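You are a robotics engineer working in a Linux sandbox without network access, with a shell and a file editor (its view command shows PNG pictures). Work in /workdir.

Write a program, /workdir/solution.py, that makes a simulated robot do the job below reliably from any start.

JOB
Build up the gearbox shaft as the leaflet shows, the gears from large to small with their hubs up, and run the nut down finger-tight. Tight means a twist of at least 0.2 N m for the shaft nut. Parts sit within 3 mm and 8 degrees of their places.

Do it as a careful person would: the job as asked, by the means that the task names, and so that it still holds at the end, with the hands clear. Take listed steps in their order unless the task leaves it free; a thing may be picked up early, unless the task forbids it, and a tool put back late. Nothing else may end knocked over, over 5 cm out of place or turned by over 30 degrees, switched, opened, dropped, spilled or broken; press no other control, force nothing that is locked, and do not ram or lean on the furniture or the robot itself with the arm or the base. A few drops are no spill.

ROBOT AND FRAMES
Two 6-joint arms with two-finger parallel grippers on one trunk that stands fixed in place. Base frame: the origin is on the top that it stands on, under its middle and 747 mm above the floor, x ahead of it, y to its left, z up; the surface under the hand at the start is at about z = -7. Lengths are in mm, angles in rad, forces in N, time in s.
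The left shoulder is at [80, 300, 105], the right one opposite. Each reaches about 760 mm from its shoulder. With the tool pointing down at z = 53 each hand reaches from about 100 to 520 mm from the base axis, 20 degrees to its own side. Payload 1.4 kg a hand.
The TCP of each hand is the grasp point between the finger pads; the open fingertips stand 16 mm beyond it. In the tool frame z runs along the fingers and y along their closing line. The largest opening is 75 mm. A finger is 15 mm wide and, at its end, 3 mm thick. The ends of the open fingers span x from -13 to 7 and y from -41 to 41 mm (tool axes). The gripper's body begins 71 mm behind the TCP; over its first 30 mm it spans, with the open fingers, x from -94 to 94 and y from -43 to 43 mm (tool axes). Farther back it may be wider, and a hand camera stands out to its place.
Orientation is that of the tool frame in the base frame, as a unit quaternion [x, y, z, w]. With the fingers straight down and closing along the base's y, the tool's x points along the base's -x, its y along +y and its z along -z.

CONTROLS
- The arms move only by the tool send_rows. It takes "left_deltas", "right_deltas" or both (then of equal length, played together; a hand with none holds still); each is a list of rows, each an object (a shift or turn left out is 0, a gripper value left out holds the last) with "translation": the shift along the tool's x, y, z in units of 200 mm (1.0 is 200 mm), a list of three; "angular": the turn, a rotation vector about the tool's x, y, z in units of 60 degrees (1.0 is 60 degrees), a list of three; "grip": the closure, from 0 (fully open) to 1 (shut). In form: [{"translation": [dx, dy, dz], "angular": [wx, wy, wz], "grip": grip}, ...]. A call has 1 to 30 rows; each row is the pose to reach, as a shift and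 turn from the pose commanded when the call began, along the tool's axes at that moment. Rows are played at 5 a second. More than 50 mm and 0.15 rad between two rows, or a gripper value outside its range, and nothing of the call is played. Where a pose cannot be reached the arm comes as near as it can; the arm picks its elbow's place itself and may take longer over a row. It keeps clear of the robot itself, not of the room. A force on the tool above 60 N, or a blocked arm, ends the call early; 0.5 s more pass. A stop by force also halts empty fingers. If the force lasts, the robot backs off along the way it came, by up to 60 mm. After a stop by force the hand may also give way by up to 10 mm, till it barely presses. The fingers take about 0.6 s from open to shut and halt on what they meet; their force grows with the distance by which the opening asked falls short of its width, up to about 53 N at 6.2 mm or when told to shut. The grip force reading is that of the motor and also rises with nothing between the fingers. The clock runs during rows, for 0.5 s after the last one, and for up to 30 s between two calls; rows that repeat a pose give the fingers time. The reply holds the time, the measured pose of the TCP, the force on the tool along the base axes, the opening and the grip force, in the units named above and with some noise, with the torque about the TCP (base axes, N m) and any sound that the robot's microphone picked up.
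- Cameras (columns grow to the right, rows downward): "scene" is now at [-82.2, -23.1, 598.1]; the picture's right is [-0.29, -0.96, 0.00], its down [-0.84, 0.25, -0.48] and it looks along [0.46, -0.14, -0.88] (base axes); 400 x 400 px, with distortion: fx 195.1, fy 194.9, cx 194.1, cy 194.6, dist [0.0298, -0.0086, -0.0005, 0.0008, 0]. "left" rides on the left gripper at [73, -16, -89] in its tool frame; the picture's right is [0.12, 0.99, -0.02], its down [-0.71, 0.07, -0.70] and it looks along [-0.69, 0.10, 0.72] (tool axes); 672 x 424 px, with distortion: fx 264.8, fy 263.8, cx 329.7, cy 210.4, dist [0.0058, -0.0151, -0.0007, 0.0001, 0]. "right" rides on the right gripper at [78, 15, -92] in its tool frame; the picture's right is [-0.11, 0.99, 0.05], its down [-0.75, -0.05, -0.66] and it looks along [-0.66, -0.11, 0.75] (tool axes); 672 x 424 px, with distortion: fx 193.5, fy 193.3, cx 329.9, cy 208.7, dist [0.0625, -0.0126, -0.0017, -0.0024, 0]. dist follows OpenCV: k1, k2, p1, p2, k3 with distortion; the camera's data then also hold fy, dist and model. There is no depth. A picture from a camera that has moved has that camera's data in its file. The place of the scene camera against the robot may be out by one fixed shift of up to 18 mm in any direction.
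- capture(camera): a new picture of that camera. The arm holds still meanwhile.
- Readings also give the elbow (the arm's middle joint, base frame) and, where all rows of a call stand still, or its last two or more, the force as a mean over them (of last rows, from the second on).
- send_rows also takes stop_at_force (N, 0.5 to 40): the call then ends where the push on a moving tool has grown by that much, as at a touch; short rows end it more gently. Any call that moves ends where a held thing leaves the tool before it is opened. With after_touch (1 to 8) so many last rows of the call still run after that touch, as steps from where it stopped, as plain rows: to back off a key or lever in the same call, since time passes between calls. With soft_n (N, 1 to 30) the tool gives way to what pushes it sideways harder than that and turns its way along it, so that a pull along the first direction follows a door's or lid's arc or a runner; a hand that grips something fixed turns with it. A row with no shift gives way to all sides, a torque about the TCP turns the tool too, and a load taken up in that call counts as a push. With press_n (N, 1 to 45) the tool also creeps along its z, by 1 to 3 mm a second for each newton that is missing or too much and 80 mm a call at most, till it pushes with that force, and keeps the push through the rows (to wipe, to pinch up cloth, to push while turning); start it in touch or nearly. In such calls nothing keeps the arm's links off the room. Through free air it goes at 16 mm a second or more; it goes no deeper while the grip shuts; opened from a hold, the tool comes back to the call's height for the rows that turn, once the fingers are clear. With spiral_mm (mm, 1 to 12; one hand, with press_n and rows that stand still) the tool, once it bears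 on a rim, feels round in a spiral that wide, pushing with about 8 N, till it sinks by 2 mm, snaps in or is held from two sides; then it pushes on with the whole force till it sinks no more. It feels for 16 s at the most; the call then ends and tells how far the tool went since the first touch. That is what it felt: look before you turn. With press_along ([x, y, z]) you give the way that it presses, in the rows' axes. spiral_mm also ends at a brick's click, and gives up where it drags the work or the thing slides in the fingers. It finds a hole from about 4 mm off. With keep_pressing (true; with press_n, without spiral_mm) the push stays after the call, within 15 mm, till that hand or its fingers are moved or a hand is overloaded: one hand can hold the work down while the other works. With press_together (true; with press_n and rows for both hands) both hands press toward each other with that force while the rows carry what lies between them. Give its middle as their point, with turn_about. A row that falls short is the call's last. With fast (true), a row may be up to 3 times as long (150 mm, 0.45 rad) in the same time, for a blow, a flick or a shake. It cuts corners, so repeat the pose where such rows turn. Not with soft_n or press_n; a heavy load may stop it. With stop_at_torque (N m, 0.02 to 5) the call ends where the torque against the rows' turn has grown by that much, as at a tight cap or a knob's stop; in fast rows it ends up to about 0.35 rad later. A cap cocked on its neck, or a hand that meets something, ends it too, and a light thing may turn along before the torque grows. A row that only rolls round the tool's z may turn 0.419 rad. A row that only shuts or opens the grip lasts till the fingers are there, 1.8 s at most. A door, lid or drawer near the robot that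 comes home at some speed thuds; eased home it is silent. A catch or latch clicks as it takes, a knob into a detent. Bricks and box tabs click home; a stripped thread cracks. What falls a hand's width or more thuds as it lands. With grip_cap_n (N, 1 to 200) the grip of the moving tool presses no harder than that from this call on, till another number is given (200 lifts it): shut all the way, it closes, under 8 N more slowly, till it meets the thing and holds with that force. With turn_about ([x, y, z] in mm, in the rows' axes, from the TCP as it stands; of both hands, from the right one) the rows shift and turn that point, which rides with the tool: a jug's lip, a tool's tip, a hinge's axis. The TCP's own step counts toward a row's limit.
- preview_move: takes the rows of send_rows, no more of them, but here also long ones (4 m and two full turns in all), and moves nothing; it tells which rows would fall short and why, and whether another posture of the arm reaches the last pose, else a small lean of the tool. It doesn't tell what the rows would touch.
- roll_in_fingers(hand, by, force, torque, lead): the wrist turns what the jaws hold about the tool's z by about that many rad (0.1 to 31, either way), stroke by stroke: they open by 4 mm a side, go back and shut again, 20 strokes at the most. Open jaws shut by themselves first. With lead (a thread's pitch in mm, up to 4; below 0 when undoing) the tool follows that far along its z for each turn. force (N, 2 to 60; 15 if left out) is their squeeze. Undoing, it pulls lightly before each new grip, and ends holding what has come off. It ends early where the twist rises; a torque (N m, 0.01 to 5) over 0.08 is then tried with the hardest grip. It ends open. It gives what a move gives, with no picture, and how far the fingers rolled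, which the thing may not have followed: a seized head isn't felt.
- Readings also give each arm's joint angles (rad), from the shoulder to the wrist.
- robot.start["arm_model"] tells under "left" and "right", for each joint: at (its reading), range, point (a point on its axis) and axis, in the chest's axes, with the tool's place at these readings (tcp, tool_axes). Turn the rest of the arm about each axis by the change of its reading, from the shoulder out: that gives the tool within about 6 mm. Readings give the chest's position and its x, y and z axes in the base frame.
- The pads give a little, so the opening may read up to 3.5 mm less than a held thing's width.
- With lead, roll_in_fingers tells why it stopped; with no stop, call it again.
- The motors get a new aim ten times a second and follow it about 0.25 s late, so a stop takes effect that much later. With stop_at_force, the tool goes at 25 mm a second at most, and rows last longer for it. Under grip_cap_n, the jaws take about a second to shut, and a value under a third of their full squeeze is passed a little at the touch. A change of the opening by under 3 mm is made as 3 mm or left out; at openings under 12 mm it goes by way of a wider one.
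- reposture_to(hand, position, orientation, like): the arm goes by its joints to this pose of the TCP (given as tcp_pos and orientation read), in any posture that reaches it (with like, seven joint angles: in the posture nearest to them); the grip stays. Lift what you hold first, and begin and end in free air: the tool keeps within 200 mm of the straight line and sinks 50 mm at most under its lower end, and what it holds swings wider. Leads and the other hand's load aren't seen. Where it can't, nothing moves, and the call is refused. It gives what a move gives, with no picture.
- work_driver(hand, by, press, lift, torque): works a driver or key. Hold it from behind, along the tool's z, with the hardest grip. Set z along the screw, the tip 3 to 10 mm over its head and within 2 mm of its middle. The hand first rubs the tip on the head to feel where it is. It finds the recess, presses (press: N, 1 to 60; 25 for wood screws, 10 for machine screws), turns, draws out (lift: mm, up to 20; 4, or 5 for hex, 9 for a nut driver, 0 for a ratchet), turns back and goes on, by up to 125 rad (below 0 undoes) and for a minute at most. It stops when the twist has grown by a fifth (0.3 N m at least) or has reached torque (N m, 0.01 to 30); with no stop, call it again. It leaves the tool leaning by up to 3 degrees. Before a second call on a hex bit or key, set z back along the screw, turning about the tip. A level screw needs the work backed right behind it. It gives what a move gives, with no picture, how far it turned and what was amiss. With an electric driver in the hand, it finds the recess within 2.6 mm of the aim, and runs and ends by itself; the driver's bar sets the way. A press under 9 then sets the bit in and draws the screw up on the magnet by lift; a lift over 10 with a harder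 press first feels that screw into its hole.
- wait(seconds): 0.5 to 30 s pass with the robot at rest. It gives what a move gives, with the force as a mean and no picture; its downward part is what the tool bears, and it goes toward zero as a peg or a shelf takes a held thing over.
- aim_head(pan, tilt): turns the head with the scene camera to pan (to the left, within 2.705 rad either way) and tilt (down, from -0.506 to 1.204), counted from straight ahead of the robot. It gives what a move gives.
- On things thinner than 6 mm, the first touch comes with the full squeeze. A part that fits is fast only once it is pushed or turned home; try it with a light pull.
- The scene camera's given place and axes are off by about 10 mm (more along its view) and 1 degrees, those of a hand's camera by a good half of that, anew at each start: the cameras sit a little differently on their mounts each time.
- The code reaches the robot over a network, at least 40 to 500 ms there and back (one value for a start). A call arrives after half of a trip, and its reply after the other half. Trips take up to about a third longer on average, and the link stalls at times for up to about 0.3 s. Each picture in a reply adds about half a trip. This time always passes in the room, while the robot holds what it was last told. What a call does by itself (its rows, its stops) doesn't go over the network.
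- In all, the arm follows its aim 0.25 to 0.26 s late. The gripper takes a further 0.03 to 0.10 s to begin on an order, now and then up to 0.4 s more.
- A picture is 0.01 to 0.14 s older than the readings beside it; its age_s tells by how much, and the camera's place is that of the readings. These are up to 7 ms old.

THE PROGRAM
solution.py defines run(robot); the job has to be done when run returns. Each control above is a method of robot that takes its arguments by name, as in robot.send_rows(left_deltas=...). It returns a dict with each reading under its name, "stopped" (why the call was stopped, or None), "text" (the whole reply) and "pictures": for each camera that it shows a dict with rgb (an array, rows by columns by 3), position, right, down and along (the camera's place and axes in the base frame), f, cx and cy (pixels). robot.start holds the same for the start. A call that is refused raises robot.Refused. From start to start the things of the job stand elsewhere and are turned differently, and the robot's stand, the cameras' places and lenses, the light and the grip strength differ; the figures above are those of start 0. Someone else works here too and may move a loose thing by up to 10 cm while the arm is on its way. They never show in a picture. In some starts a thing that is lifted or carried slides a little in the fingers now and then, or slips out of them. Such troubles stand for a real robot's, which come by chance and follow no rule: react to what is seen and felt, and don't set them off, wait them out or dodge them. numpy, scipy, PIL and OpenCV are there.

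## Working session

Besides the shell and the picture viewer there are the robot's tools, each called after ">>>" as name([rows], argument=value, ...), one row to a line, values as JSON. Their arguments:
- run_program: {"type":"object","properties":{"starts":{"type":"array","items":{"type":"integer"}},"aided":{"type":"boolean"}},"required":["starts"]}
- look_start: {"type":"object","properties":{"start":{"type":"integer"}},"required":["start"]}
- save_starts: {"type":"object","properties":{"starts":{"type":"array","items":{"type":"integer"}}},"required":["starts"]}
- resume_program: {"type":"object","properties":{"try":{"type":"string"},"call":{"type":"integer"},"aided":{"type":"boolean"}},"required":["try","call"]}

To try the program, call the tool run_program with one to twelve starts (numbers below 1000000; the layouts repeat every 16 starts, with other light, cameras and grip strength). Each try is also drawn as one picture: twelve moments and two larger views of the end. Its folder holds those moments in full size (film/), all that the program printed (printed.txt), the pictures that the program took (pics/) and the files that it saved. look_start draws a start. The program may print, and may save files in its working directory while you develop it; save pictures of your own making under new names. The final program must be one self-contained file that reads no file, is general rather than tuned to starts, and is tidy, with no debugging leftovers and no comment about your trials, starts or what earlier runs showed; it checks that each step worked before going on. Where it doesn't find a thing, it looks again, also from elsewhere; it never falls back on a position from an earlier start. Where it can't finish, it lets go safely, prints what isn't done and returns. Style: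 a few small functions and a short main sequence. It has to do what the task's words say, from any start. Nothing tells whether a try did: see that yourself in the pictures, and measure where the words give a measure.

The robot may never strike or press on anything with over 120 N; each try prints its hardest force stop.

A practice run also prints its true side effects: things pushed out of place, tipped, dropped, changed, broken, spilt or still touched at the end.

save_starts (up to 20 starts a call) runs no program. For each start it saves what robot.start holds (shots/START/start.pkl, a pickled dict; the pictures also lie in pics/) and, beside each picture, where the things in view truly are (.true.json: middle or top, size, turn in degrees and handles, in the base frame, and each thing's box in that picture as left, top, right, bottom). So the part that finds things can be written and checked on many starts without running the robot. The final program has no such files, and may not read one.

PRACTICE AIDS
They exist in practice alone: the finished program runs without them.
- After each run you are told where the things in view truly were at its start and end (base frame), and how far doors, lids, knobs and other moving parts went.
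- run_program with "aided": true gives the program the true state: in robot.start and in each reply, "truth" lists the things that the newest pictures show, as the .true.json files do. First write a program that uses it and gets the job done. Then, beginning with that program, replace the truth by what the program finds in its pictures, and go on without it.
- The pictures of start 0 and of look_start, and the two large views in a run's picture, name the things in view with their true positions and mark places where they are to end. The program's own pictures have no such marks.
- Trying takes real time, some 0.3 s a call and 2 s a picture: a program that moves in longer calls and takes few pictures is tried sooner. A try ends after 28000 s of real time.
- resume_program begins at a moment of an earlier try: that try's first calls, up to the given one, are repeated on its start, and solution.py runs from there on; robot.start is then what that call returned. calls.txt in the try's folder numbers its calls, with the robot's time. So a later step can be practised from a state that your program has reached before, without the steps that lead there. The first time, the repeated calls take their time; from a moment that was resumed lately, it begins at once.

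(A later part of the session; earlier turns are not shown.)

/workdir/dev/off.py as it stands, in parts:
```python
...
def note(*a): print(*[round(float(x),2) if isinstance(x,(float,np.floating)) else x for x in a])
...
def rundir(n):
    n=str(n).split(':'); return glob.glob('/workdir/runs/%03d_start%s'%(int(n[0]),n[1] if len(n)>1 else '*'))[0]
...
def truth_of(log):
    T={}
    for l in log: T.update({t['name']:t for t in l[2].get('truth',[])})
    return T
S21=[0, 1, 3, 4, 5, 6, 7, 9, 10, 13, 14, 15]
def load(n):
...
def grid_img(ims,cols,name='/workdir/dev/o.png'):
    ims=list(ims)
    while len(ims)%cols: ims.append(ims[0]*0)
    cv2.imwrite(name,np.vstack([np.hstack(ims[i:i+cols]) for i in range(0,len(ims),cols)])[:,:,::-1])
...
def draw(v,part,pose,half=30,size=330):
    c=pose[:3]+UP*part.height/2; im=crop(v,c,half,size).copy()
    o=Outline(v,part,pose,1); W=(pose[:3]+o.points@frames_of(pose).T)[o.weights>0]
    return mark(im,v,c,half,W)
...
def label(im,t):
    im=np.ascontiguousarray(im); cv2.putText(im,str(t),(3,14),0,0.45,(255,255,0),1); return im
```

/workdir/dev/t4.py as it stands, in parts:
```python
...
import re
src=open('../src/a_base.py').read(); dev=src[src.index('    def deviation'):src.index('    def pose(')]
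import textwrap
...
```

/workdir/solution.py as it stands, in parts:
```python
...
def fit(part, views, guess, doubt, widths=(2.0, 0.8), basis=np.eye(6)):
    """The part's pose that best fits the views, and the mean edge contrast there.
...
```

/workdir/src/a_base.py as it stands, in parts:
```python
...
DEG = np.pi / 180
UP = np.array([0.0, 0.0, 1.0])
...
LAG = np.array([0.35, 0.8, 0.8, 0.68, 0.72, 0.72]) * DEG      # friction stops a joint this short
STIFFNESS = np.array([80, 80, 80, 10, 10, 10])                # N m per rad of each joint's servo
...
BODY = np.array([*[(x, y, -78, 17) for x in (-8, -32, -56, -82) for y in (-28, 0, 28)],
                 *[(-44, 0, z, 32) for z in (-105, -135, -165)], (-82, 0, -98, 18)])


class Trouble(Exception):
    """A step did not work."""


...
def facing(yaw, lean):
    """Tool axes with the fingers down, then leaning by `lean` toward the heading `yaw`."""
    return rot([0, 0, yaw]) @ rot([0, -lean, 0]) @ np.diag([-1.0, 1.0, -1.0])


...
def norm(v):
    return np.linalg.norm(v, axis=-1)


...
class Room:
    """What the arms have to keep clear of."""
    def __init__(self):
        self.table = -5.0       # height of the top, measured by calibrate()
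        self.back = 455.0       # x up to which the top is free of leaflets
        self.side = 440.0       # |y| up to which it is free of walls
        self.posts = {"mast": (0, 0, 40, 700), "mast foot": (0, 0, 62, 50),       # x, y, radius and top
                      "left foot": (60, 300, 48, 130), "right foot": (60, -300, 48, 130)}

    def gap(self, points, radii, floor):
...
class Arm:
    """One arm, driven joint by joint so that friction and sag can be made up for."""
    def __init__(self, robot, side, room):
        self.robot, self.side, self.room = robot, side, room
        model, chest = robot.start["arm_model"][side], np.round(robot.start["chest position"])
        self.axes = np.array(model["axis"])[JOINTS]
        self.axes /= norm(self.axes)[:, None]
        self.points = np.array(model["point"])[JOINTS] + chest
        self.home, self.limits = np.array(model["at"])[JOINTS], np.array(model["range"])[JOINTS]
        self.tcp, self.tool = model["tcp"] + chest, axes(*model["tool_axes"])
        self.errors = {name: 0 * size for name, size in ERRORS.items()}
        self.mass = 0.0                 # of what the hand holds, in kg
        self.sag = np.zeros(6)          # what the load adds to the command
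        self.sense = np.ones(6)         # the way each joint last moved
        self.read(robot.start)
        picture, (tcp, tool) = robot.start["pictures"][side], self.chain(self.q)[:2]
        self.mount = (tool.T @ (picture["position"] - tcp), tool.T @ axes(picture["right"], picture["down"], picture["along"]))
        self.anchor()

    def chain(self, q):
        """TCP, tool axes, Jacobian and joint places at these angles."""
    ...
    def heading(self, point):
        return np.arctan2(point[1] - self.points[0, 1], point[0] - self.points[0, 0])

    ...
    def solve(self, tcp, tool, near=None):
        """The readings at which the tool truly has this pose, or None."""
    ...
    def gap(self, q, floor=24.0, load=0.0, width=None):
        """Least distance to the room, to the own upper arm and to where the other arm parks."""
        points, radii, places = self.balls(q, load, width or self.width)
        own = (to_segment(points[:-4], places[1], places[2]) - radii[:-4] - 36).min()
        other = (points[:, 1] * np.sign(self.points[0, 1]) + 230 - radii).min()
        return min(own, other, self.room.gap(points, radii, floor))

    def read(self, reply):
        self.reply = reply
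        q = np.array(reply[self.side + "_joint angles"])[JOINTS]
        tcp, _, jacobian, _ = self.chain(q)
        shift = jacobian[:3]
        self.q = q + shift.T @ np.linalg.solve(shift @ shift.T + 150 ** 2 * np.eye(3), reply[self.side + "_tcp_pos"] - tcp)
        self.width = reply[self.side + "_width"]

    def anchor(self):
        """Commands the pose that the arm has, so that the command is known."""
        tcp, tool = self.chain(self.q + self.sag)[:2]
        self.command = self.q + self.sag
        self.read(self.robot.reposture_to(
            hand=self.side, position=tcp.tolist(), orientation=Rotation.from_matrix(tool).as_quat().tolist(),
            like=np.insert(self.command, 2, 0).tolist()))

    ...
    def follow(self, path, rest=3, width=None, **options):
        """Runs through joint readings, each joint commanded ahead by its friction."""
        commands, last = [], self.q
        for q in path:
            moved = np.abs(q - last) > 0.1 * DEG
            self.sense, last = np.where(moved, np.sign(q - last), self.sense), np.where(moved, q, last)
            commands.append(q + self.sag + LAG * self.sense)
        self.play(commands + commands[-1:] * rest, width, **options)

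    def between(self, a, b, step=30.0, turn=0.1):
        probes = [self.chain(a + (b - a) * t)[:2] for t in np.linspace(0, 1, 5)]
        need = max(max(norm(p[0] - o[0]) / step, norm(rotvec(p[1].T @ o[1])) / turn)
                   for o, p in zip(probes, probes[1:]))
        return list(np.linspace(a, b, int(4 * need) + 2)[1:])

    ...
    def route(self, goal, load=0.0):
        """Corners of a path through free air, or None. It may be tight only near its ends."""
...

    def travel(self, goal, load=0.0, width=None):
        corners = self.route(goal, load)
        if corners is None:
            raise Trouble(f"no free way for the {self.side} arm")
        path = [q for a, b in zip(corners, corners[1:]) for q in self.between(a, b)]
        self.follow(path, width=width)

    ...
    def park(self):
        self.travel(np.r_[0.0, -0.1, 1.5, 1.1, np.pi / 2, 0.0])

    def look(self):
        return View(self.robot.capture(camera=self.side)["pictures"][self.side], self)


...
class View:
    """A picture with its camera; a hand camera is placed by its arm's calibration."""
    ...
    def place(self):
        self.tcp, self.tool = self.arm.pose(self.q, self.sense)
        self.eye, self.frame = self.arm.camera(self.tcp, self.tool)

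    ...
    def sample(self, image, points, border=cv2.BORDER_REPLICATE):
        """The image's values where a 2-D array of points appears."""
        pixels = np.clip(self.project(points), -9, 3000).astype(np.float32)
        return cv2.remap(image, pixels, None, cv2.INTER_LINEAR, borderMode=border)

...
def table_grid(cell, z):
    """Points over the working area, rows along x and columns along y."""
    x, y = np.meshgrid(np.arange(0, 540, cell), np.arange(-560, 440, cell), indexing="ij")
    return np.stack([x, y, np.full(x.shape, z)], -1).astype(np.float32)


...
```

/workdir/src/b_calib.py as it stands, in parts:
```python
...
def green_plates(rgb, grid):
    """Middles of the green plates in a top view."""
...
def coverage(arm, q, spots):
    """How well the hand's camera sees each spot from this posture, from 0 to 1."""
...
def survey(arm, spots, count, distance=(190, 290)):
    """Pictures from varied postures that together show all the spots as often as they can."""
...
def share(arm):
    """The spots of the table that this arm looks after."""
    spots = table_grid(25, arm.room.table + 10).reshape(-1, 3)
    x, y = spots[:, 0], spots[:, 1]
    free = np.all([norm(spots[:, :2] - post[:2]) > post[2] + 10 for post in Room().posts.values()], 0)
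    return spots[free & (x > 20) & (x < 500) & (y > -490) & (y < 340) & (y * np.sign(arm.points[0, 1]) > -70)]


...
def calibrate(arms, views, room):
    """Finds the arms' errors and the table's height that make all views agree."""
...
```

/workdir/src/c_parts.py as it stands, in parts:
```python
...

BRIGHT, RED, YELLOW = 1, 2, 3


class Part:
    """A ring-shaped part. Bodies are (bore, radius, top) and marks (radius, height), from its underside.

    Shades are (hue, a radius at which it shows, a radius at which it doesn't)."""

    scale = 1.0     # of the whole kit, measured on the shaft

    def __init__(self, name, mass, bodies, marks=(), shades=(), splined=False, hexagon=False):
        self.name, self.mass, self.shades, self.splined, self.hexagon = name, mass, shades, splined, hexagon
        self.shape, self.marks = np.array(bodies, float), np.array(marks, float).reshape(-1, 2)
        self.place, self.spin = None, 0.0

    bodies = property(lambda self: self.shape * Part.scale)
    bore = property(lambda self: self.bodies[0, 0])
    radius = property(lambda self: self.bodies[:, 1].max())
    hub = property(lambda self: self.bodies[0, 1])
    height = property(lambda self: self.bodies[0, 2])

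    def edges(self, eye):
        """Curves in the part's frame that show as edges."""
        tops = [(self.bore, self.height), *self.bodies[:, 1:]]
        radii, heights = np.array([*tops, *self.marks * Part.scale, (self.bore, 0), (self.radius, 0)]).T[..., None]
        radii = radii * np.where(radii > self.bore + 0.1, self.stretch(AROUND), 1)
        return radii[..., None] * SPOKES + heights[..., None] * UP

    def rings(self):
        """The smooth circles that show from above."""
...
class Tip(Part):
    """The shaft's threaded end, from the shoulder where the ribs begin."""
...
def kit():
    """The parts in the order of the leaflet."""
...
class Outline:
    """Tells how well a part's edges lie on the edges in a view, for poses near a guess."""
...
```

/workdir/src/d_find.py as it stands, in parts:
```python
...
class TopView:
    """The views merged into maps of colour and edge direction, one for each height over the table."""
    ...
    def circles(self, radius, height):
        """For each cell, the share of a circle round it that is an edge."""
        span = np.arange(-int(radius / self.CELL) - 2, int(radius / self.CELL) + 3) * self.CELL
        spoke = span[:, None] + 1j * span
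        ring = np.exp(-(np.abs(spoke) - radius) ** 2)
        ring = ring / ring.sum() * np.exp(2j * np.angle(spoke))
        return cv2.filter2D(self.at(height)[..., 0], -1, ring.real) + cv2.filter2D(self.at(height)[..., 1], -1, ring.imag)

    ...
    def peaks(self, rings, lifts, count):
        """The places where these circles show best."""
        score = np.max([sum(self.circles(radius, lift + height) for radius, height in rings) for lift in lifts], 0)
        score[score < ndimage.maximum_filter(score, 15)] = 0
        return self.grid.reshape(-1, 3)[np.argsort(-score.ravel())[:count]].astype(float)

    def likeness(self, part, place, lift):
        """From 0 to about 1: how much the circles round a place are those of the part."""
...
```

View /workdir/dev/o.png

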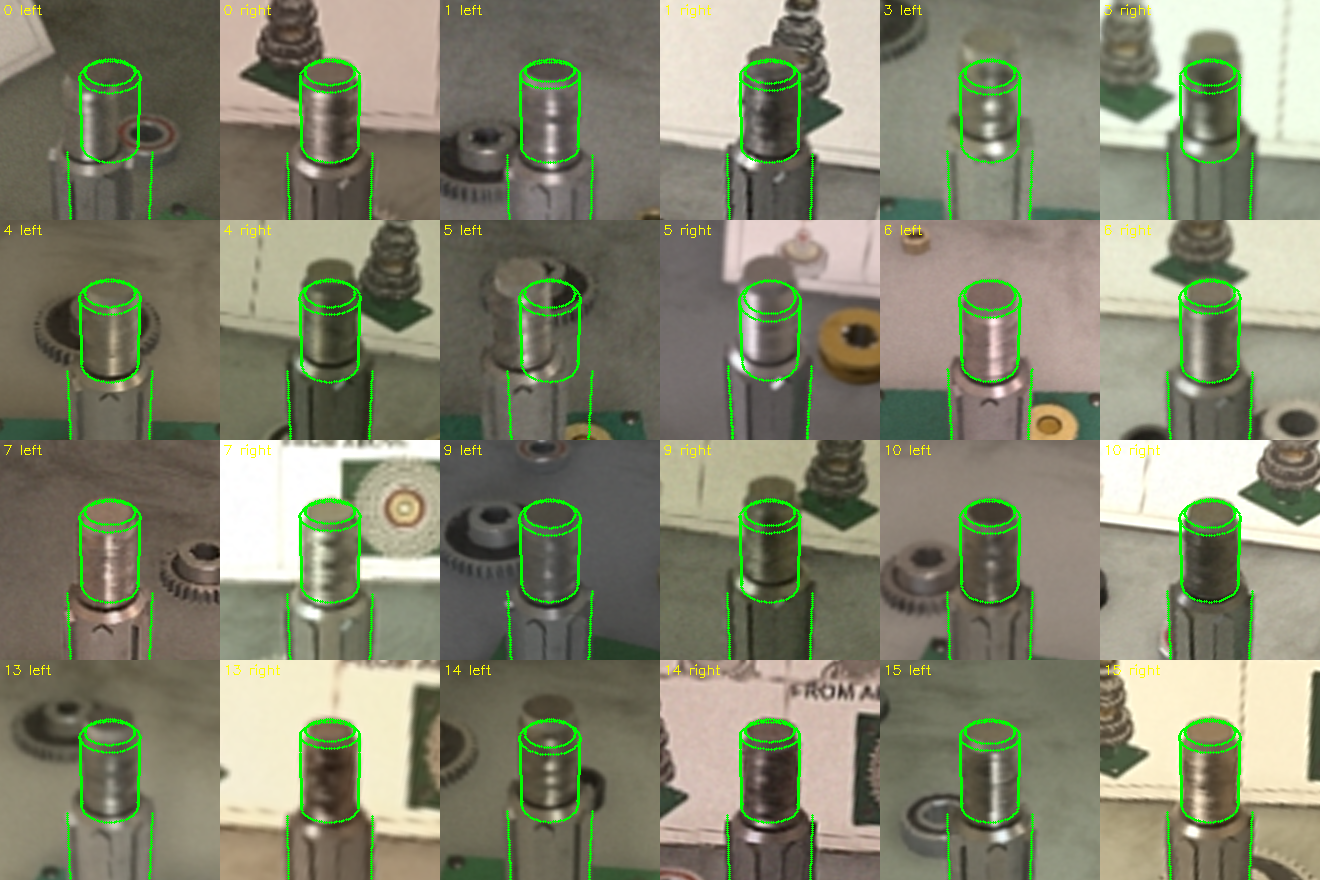

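```bash
cd /workdir && cat > dev/t5.py <<'E'
exec(open('/workdir/dev/off.py').read())
D={}
for s in S21:
    room,arms,views,log=load(f'21:{s}'); Part.scale=1.035
    sv=[v for v in views if v.width<30]
    top=TopView(sv,room.table)
    rings=np.array([(20.9,22.3),(12.9,27.6)])*Part.scale
    score=sum(top.circles(*r) for r in rings)
    near=np.any([norm(top.grid[...,:2]-room.posts[k][:2])<50 for k in (0,1)],0)
    sc=np.where(near,score,-1); i=sc.argmax(); c=top.grid.reshape(-1,3)[i][:2]
    sc[norm(top.grid[...,:2]-c)<5]=0
    D[s]=c; print(s,c,score.ravel()[i].round(2),sc.max().round(2),top.grid.reshape(-1,3)[sc.argmax()][:2]-c)
pickle.dump(D,open('dev/foot21.pkl','wb'))
E
python3 dev/t5.py
cat > dev/t6.py <<'E'
exec(open('/workdir/dev/off.py').read())
D=pickle.load(open('dev/foot21.pkl','rb'))
ims=[]
for s in S21:
    room,arms,views,log=load(f'21:{s}'); Part.scale=1.035
    size=truth_of(log)['large gear']['size'][0]/84.6
    g=np.r_[D[s],room.table+155.7*Part.scale,0,0,0]
    os_=[Outline(v,Tip(),g,1.0) for v in views]
    os_=[o for o in os_ if (o.weights[0]>0).mean()>0.9]
    tr=np.array([g+np.r_[x,y,z,0,0,0] for x in np.arange(-3,3.1,.5) for y in np.arange(-3,3.1,.5) for z in np.arange(-14,14.1,.5)])
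    t=time.time()
    S=np.array([o(tr)/o.weights.sum() for o in os_]).reshape(len(os_),13,13,-1)
    S=ndimage.maximum_filter(S,(1,3,3,3)).mean(0)+S.mean(0); p=tr[S.argmax()]; zc=S.max((0,1)); k=zc.argmax(); z2=zc.copy(); z2[max(0,k-6):k+7]=0
    print(s,len(os_),p[:2]-g[:2],round((p[2]-room.table)/155.7,3),round(size,3),zc.max().round(3),z2.max().round(3),(z2.argmax()-k)/2,round(time.time()-t,1))
    for o in os_[-5],os_[-1]: ims.append(label(draw(o.view,Tip(),p,22,220),f'{s}'))
grid_img(ims,6)
E
python3 dev/t6.py
```

```text
0 [ 271.25 -128.75] 0.71 0.41 [  3.75 -95.  ]
1 [287.5   43.75] 0.68 0.31 [0. 5.]
3 [285.  -37.5] 0.68 0.52 [ -20.   -108.75]
4 [263.75  -5.  ] 0.75 0.38 [0. 5.]
5 [287.5    1.25] 0.67 0.36 [ 1.25 -5.  ]
6 [288.75 -30.  ] 0.72 0.68 [ -21.25 -106.25]
7 [285.  -87.5] 0.77 0.59 [ -25.  -107.5]
9 [281.25  33.75] 0.71 0.55 [ -25.  -107.5]
10 [285.  30.] 0.7 0.53 [ -32.5  -106.25]
13 [292.5 -55. ] 0.69 0.32 [ 1.25 -5.  ]
14 [297.5 -42.5] 0.72 0.33 [ 1.25 -5.  ]
15 [255.   -81.25] 0.79 0.36 [ 1.25 -5.  ]
0 9 [0.5 0.5] 1.013 1.017 0.631 0.565 -3.5 4.5
1 13 [-0.5  0. ] 1.064 1.064 0.739 0.697 -3.5 6.7
3 12 [-0.5  0.5] 1.038 1.052 0.616 0.579 -3.5 6.4
4 16 [0. 0.] 1.003 1.017 0.65 0.603 -3.5 8.5
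5 16 [ 0.5 -0.5] 1.029 1.04 0.621 0.566 -3.5 9.0
6 12 [0.  0.5] 1.006 1.017 0.629 0.585 -3.5 6.3
7 15 [-0.5  0. ] 1.054 1.052 0.692 0.634 -3.5 7.9
9 15 [ 0.5 -0.5] 1.019 1.028 0.663 0.624 -3.5 8.6
10 11 [ 0.5 -0.5] 0.996 1.005 0.724 0.63 -3.5 6.8
13 15 [-0.5  0. ] 1.029 1.028 0.745 0.717 -3.5 8.4
14 15 [0. 0.] 1.064 1.064 0.687 0.653 -3.5 8.9
15 8 [ 0. -1.] 1.051 1.052 0.696 0.621 -5.0 4.8
```

View /workdir/dev/o.png

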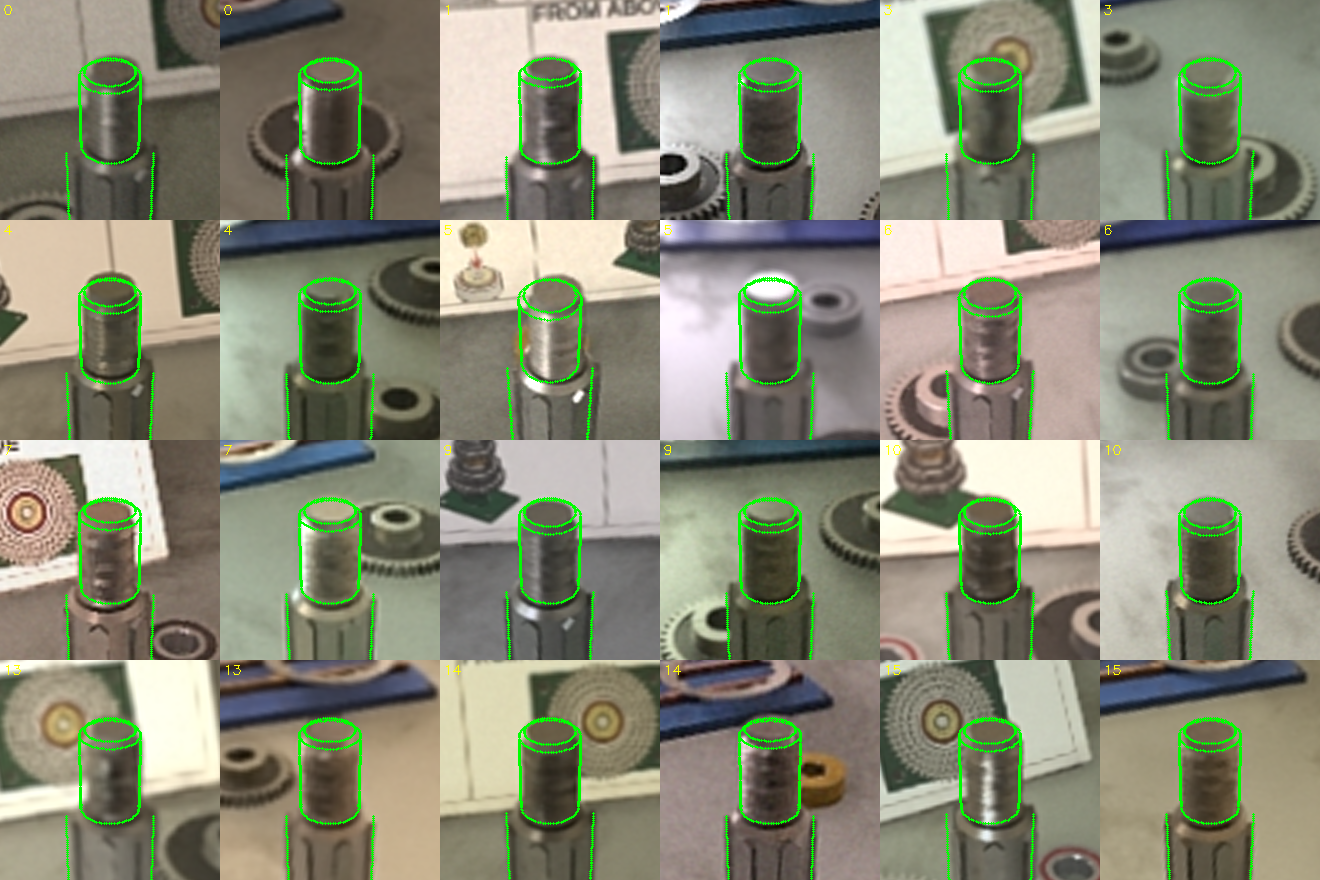

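```bash
cd /workdir && cat > dev/t6.py <<'E'
exec(open('/workdir/dev/off.py').read())
D=pickle.load(open('dev/foot21.pkl','rb'))
for s in S21:
    room,arms,views,log=load(f'21:{s}'); Part.scale=1.035
    size=truth_of(log)['large gear']['size'][0]/84.6
    g=np.r_[D[s],room.table+155.7*Part.scale,0,0,0]
    os_=[Outline(v,Tip(),g,1.0) for v in views]
    os_=[o for o in os_ if (o.weights[0]>0).mean()>0.9]
    Z=np.arange(-14,18.1,.5); tr=g+np.outer(Z,[0,0,1,0,0,0])
    full=np.mean([o(tr)/o.weights.sum() for o in os_],0)
    for o in os_: o.weights[2:]=0
    circ=np.mean([o(tr)/o.weights.sum() for o in os_],0)
    out=[]
    for zc in (full,circ,full[:-7]-full[7:],circ[:-7]-0.5*circ[7:]):
        k=zc.argmax(); z2=zc.copy(); z2[max(0,k-6):k+7]=0
        out.append((round(float(g[2]+Z[k]-room.table)/155.7,3),round(float(z2.max()/zc.max()),2)))
    p=g+[0,0,Z[circ.argmax()],0,0,0]; Part.scale=out[1][0]
    print(s,round(size,3),out,full.max().round(2),[(fit(Tip(),[v for v in views if v.width>30 and v.arm.side==a],p,[.7,.7,.7,0,0,0],(1.2,0.8))[0]-p)[:3].round(1).tolist() for a in arms])
E
python3 dev/t6.py
```

```text
0 1.017 [(1.016, 0.91), (1.016, 0.75), (1.016, 0.41), (1.016, 0.44)] 0.29 [[1.8, -0.8, -0.3], [0.7, 0.9, -0.6]]
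1 1.064 [(1.064, 0.94), (1.064, 0.82), (1.064, 0.47), (1.064, 0.68)] 0.35 [[-0.3, -0.5, -0.3], [-0.7, -0.4, -0.2]]
3 1.052 [(1.032, 0.94), (1.045, 0.85), (1.045, 0.45), (1.045, 0.63)] 0.28 [[0.1, -0.1, -0.2], [-0.9, 0.2, -0.3]]
4 1.017 [(1.003, 0.92), (1.009, 0.86), (1.009, 0.38), (1.009, 0.52)] 0.31 [[0.7, -0.4, 0.4], [-0.4, 0.1, 0.4]]
5 1.04 [(1.041, 0.94), (1.041, 0.78), (1.041, 0.42), (1.041, 0.52)] 0.28 [[0.7, -1.9, -1.0], [0.6, -0.3, -0.6]]
6 1.017 [(1.006, 0.92), (1.009, 0.78), (1.006, 0.46), (1.009, 0.54)] 0.29 [[0.6, 0.2, 0.1], [0.1, 0.3, -0.5]]
7 1.052 [(1.054, 0.93), (1.054, 0.68), (1.054, 0.46), (1.054, 0.46)] 0.32 [[0.3, 0.4, -0.9], [-0.4, -0.1, -0.2]]
9 1.028 [(1.019, 0.93), (1.022, 0.85), (1.022, 0.34), (1.022, 0.55)] 0.31 [[0.2, -0.1, -0.3], [0.6, -0.4, 0.8]]
10 1.005 [(1.0, 0.84), (1.0, 0.72), (1.0, 0.42), (1.003, 0.48)] 0.33 [[0.6, -0.3, 0.7], [0.0, -0.8, 0.6]]
13 1.028 [(1.029, 0.96), (1.029, 0.79), (1.032, 0.66), (1.029, 0.59)] 0.36 [[0.4, -0.9, 0.0], [-0.2, 0.1, -0.1]]
14 1.064 [(1.064, 0.95), (1.067, 0.84), (1.067, 0.39), (1.067, 0.68)] 0.34 [[-0.3, -0.2, -0.7], [0.1, 0.1, -0.7]]
15 1.052 [(1.048, 0.9), (1.051, 0.81), (1.048, 0.45), (1.051, 0.64)] 0.32 [[0.8, -1.5, -0.7], [-0.0, -0.4, -0.6]]
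```

```bash
cd /workdir && cp -r src dev/src_v1 && python3 - <<'E'
s=open('src/a_base.py').read()
s=s.replace('''        self.posts = {"mast": (0, 0, 40, 700), "mast foot": (0, 0, 62, 50),       # x, y, radius and top
                      "left foot": (60, 300, 48, 130), "right foot": (60, -300, 48, 130)}
''','''        self.posts = dict(enumerate(STAND))
        self.busy = None        # the arm that moved last
''')
s=s.replace('''

class Trouble(''','''STAND = [(0, 0, 40, 700), (0, 0, 62, 50),                                  # the robot's own posts: x, y, radius, top
         *[(60, y * side, radius, top) for side in (1, -1) for y, radius, top in ((300, 48, 130), (230, 54, 18), (360, 54, 18))]]


class Trouble(''').replace("(-82, 0, -98, 18)])\nSTAND","(-82, 0, -98, 18)])\nSTAND")
s=s.replace('''        self.sag = np.zeros(6)          # what the load adds to the command
''','''        self.trim = np.zeros(6)         # what the joints were last found to fall short by
''')
s=s.replace('''    def anchor(self):
        """Commands the pose that the arm has, so that the command is known."""
        tcp, tool = self.chain(self.q + self.sag)[:2]
        self.command = self.q + self.sag
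''','''    def sag(self, q):
        return self.chain(q)[2][2] * self.mass * 9.81e-3 / STIFFNESS

    def anchor(self):
        """Commands the pose that the arm has, so that the command is known."""
        self.command = self.q + self.sag(self.q)
        tcp, tool = self.chain(self.command)[:2]
''')
s=s.replace("commands.append(q + self.sag + LAG * self.sense)","commands.append(q + self.sag(q) + self.trim + LAG * self.sense)")
s=s.replace('''    def between(self''','''    def settle(self, path):
        """Follows a path through free air and learns from what is missing at its end."""
        self.follow(path)
        self.trim = np.clip(self.trim + 0.6 * (path[-1] - self.q), -2 * DEG, 2 * DEG)

    def between(self''')
s=s.replace('''    def travel(self, goal, load=0.0, width=None):
        corners''','''    def travel(self, goal, load=0.0, width=None):
        """Goes to a posture through free air, once the other arm is parked."""
        if self.room.busy not in (None, self):
            self.room.busy.park()
        self.room.busy, self.trim = self, np.zeros(6)
        corners''')
s=s.replace("corners = self.route(goal, load)","corners = None if goal is None else self.route(goal, load)")
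open('src/a_base.py','w').write(s)
s=open('src/b_calib.py').read()
s=s.replace("for post in Room().posts.values()]","for post in STAND]")
open('src/b_calib.py','w').write(s)
s=open('src/c_parts.py').read()
s=s.replace("scale = 1.0     # of","scale = 1.035   # of")
s=s.replace('''    height = property(lambda self: self.bodies[0, 2])
''','''    height = property(lambda self: self.bodies[0, 2])
    ledge = property(lambda self: self.bodies[1:, 2].sum())     # what the fingertips rest on beside the hub
''')
open('src/c_parts.py','w').write(s)
E
sed -n 15,30p src/a_base.py
cat >> src/d_find.py <<'E'


class Bench:
    """What is known of the shaft and the parts."""

    LIFTS = (0, 7.5, 10, 18)        # a part lies on the table, on one of the plates or on the peg

    def __init__(self, robot):
        self.robot, self.room, self.parts = robot, Room(), kit()
        self.arms = [Arm(robot, side, self.room) for side in ("left", "right")]
        self.done, self.plates, self.tips = [], [], {}
        self.grip = None

    def explore(self):
        """Calibrates the arms on the table's pattern, then finds the shaft and the parts."""
        for arm in self.arms:
            arm.park()
        self.find_plates()
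        views = []
        for last_try in (False, False, True):
            views += [view for arm in self.arms for view in survey(arm, share(arm), 22)]
            try:
                calibrate(self.arms, views, self.room)
                top = TopView(views, self.room.table)
                self.find_shaft(top, views)
                return self.locate(top, views)
            except Trouble:
                if last_try:
                    raise

    def find_plates(self):
        """The shaft stands on one of two green plates; both are avoided till it is found."""
        grid = table_grid(2, self.room.table + 8)
        for aim in (None, (0.0, 1.1), (-0.5, 1.0), (0.4, 1.0)):
            if aim:
                self.robot.aim_head(pan=aim[0], tilt=aim[1])
            scene = View(self.robot.capture(camera="scene")["pictures"]["scene"])
            self.plates = green_plates(scene.sample(scene.rgb, grid), grid)
            if len(self.plates) >= 2:
                self.room.posts.update({("plate", k): (*plate, 45, 185) for k, plate in enumerate(self.plates)})
                return
        raise Trouble("the shaft's plate is not in sight")

    def find_shaft(self, top, views):
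        """Finds the shaft's foot from above, then its tip as each arm sees it."""
        boss, collar = (top.circles(*ring * Part.scale) for ring in np.array([(20.9, 22.3), (12.9, SEAT)]))
        tips = []
        for plate in self.plates:
            near = norm(top.grid[..., :2] - plate) < 50
            foot = top.grid[near][np.argmax((boss + collar + np.minimum(boss, collar))[near])]
            tips.append(scan_tip(views, foot[:2], self.room.table))
        axis = max(tips, key=lambda tip: tip[1])[0][:2]
        close = {arm: [] for arm in self.arms}
        for arm in self.arms[::-1]:
            for turn, lean in ((-0.6, 35), (0, 28), (0, 40), (0.6, 35)):
                q = arm.solve(np.r_[axis, self.room.table + 228], facing(arm.heading(axis) + turn, lean * DEG))
                if q is not None and arm.gap(q, width=60) > 10:
                    arm.travel(q, width=60)
                    close[arm].append(arm.look())
        shoulder, contrast = scan_tip(sum(close.values(), views), axis, self.room.table)
        note("shaft", tips, shoulder, contrast, [len(c) for c in close.values()])
        if contrast < 0.2:
            raise Trouble("the shaft is not in sight")
        Part.scale = (shoulder[2] - self.room.table) / SHOULDER
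        for arm in self.arms:
            seen = fit(Tip(), close[arm], shoulder, [0.6, 0.6, 0.6, 0, 0, 0], (1.2, 0.8))[0] if len(close[arm]) > 2 else shoulder
            self.tips[arm] = (seen + shoulder)[:3] / 2 + UP * THREAD * Part.scale
        self.axis = np.mean(list(self.tips.values()), 0)[:2]
        self.room.posts.update({("plate", k): (*plate, 0, self.room.table) for k, plate in enumerate(self.plates)})
        self.room.posts["shaft"] = (*self.axis, 10, shoulder[2] + THREAD * Part.scale)
        self.room.posts["boss"] = (*self.axis, 23, self.room.table + SEAT * Part.scale)
        note("tips", list(self.tips.values()), Part.scale)

    def seat(self, part):
        """Where the part's underside belongs."""
        below = sum(other.height for other in self.parts[:self.parts.index(part)])
        return np.r_[self.axis, self.room.table + SEAT * Part.scale + below]

    def mark(self, part, place):
        """Records where a part is; None if that is not known."""
        part.place = place
        self.room.posts.pop(part, None)
        if place is not None:
            self.room.posts[part] = (*place[:2], part.radius + 3, place[2] + part.bodies[-1, 2])
            self.room.back = max(self.room.back, place[0] + part.radius + 10)
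            self.room.side = max(self.room.side, abs(place[1]) + 80)

    def locate(self, top, views):
        """Marks the loose parts that the views show."""
        loose = [part for part in self.parts if part not in self.done]
        spots = np.unique(np.vstack([top.peaks(part.rings(), self.LIFTS, 12) for part in loose]), axis=0)
        spots = spots[(spots[:, 1] < NEIGHBOUR) & (norm(spots[:, :2] - self.axis) > 20)]
        scores = np.array([[[top.likeness(part, spot, lift) for lift in self.LIFTS] for spot in spots] for part in loose])
        scores *= scores == scores.max((0, 2), keepdims=True)
        for part, score in zip(loose, scores):
            spot, lift = np.unravel_index(score.argmax(), score.shape)
            if score.max() > 0.76:
                guess = np.r_[spots[spot, :2], self.room.table + self.LIFTS[lift], 0, 0, 0]
                best = sorted(views, key=lambda view: -coverage(view.arm, view.q, guess[None, :3])[0])[:6]
                pose, c = fit(part, best, guess, [1.5, 1.5, 4, 0, 0, 0.5 * part.hexagon])
                note("located", part.name, score.max(), pose[:3], pose[2] - self.room.table, self.LIFTS[lift], c, tr(part))
                if pose[2] < self.room.table + 3.5:
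                    pose[2] = self.room.table
                part.spin = pose[5]
                self.mark(part, pose[:3])

    def search(self, part, last):
        """Looks for a part, first round where it last was and then everywhere."""
        self.mark(part, None)
        for reach, count in ((130, 8), (900, 16), (900, 24))[last is None:]:
            views = []
            for arm in self.arms:
                spots = share(arm)
                spots = spots if last is None else spots[norm(spots[:, :2] - last[:2]) < reach]
                views += survey(arm, spots, count) if len(spots) > 25 else []
            note("search", part.name, reach, len(views), tr(part))
            if views:
                self.locate(TopView(views, self.room.table), views)
            if part.place is not None:
                return
        raise Trouble(f"the {part.name} is not in sight")


def scan_tip(views, axis, table):
    """The pose of the shaft's threaded end on this axis, and the edge contrast there."""
    poses = np.r_[axis, table, 0, 0, 0] + np.outer(np.arange(0.92, 1.16, 0.003) * SHOULDER, np.eye(6)[2])
    outlines = [Outline(view, Tip(), poses[len(poses) // 2], 1.0) for view in views]
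    scores = [outline(poses) / outline.weights.sum() for outline in outlines if outline.weights[0].all()]
    contrast = np.mean(scores or [np.zeros(len(poses))], 0)
    end = np.argmax(contrast[:-7] - contrast[7:])
    return poses[end], contrast[end]
E
python3 - <<'E'
s=open('/workdir/src/c_parts.py').read()
s=s.replace('''BRIGHT, RED, YELLOW = 1, 2, 3
''','''BRIGHT, RED, YELLOW = 1, 2, 3
SEAT, SHOULDER, THREAD = 27.6, 155.7, 17.5      # the shaft's collar and rib tops over the table, its thread's length
NEIGHBOUR = 360.0                               # y beyond which the next job's parts lie
''')
open('/workdir/src/c_parts.py','w').write(s)
E
cat > dev/t7.py <<'E'
exec(open('/workdir/dev/off.py').read())
import json
for s in S21:
    d=rundir(f'21:{s}'); f=sorted(glob.glob(d+'/pics/*scene.png'))[-1]
    j=json.load(open(f[:-4]+'.json')); j['rgb']=cv2.imread(f)[:,:,::-1]
    v=View(j); grid=table_grid(2,3)
    print(s,[(len(p)*4,p.mean(0).round().tolist()) for p in green_plates(v.sample(v.rgb,grid),grid)])
E
python3 dev/t7.py
```

```text
ERRORS = {                                                    # what calibrate() finds, and its usual size
    "zero": np.array([1, 1, 1.5, 3, 3, 3]) * DEG, "play": np.full(1, 0.2 * DEG), "drag": np.full(6, 0.15 * DEG),
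    "flex": np.array([0.1, 0.4]) * DEG, "foot": np.full(3, 4.0), "lean": np.full(2, 0.7 * DEG),
    "eye": np.full(3, 4.0), "squint": np.full(3, 0.6 * DEG)}
FINGER = np.array([(0, 1, 11, 5), (-2, 3, 0, 8), (-6, 6, -15, 12), (-4, 10, -35, 12), (-22, 10, -35, 13),
                   *[(x, 11, -57, 14) for x in range(-84, 0, 20)]])       # balls in the tool's frame
BODY = np.array([*[(x, y, -78, 17) for x in (-8, -32, -56, -82) for y in (-28, 0, 28)],
                 *[(-44, 0, z, 32) for z in (-105, -135, -165)], (-82, 0, -98, 18)])
STAND = [(0, 0, 40, 700), (0, 0, 62, 50),                                  # the robot's own posts: x, y, radius, top
         *[(60, y * side, radius, top) for side in (1, -1) for y, radius, top in ((300, 48, 130), (230, 54, 18), (360, 54, 18))]]


class Trouble(Exception):
    """A step did not work."""


0 [(6164, [272.0, -253.0]), (6216, [254.0, -149.0])]
1 [(6112, [282.0, -54.0]), (6284, [270.0, 47.0])]
3 [(6904, [288.0, -133.0]), (6876, [267.0, -30.0])]
4 [(6880, [280.0, -116.0]), (6516, [265.0, -11.0])]
5 [(8112, [317.0, -107.0]), (5736, [314.0, -4.0])]
6 [(7968, [310.0, -142.0]), (6656, [288.0, -36.0])]
7 [(7848, [287.0, -192.0]), (7352, [274.0, -88.0])]
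9 [(5832, [291.0, -67.0]), (6212, [276.0, 36.0])]
10 [(6492, [292.0, -74.0]), (6448, [285.0, 30.0])]
13 [(5944, [279.0, -157.0]), (6648, [271.0, -52.0])]
14 [(6432, [314.0, -152.0]), (7400, [293.0, -49.0])]
15 [(6676, [273.0, -184.0]), (7084, [259.0, -82.0])]
```

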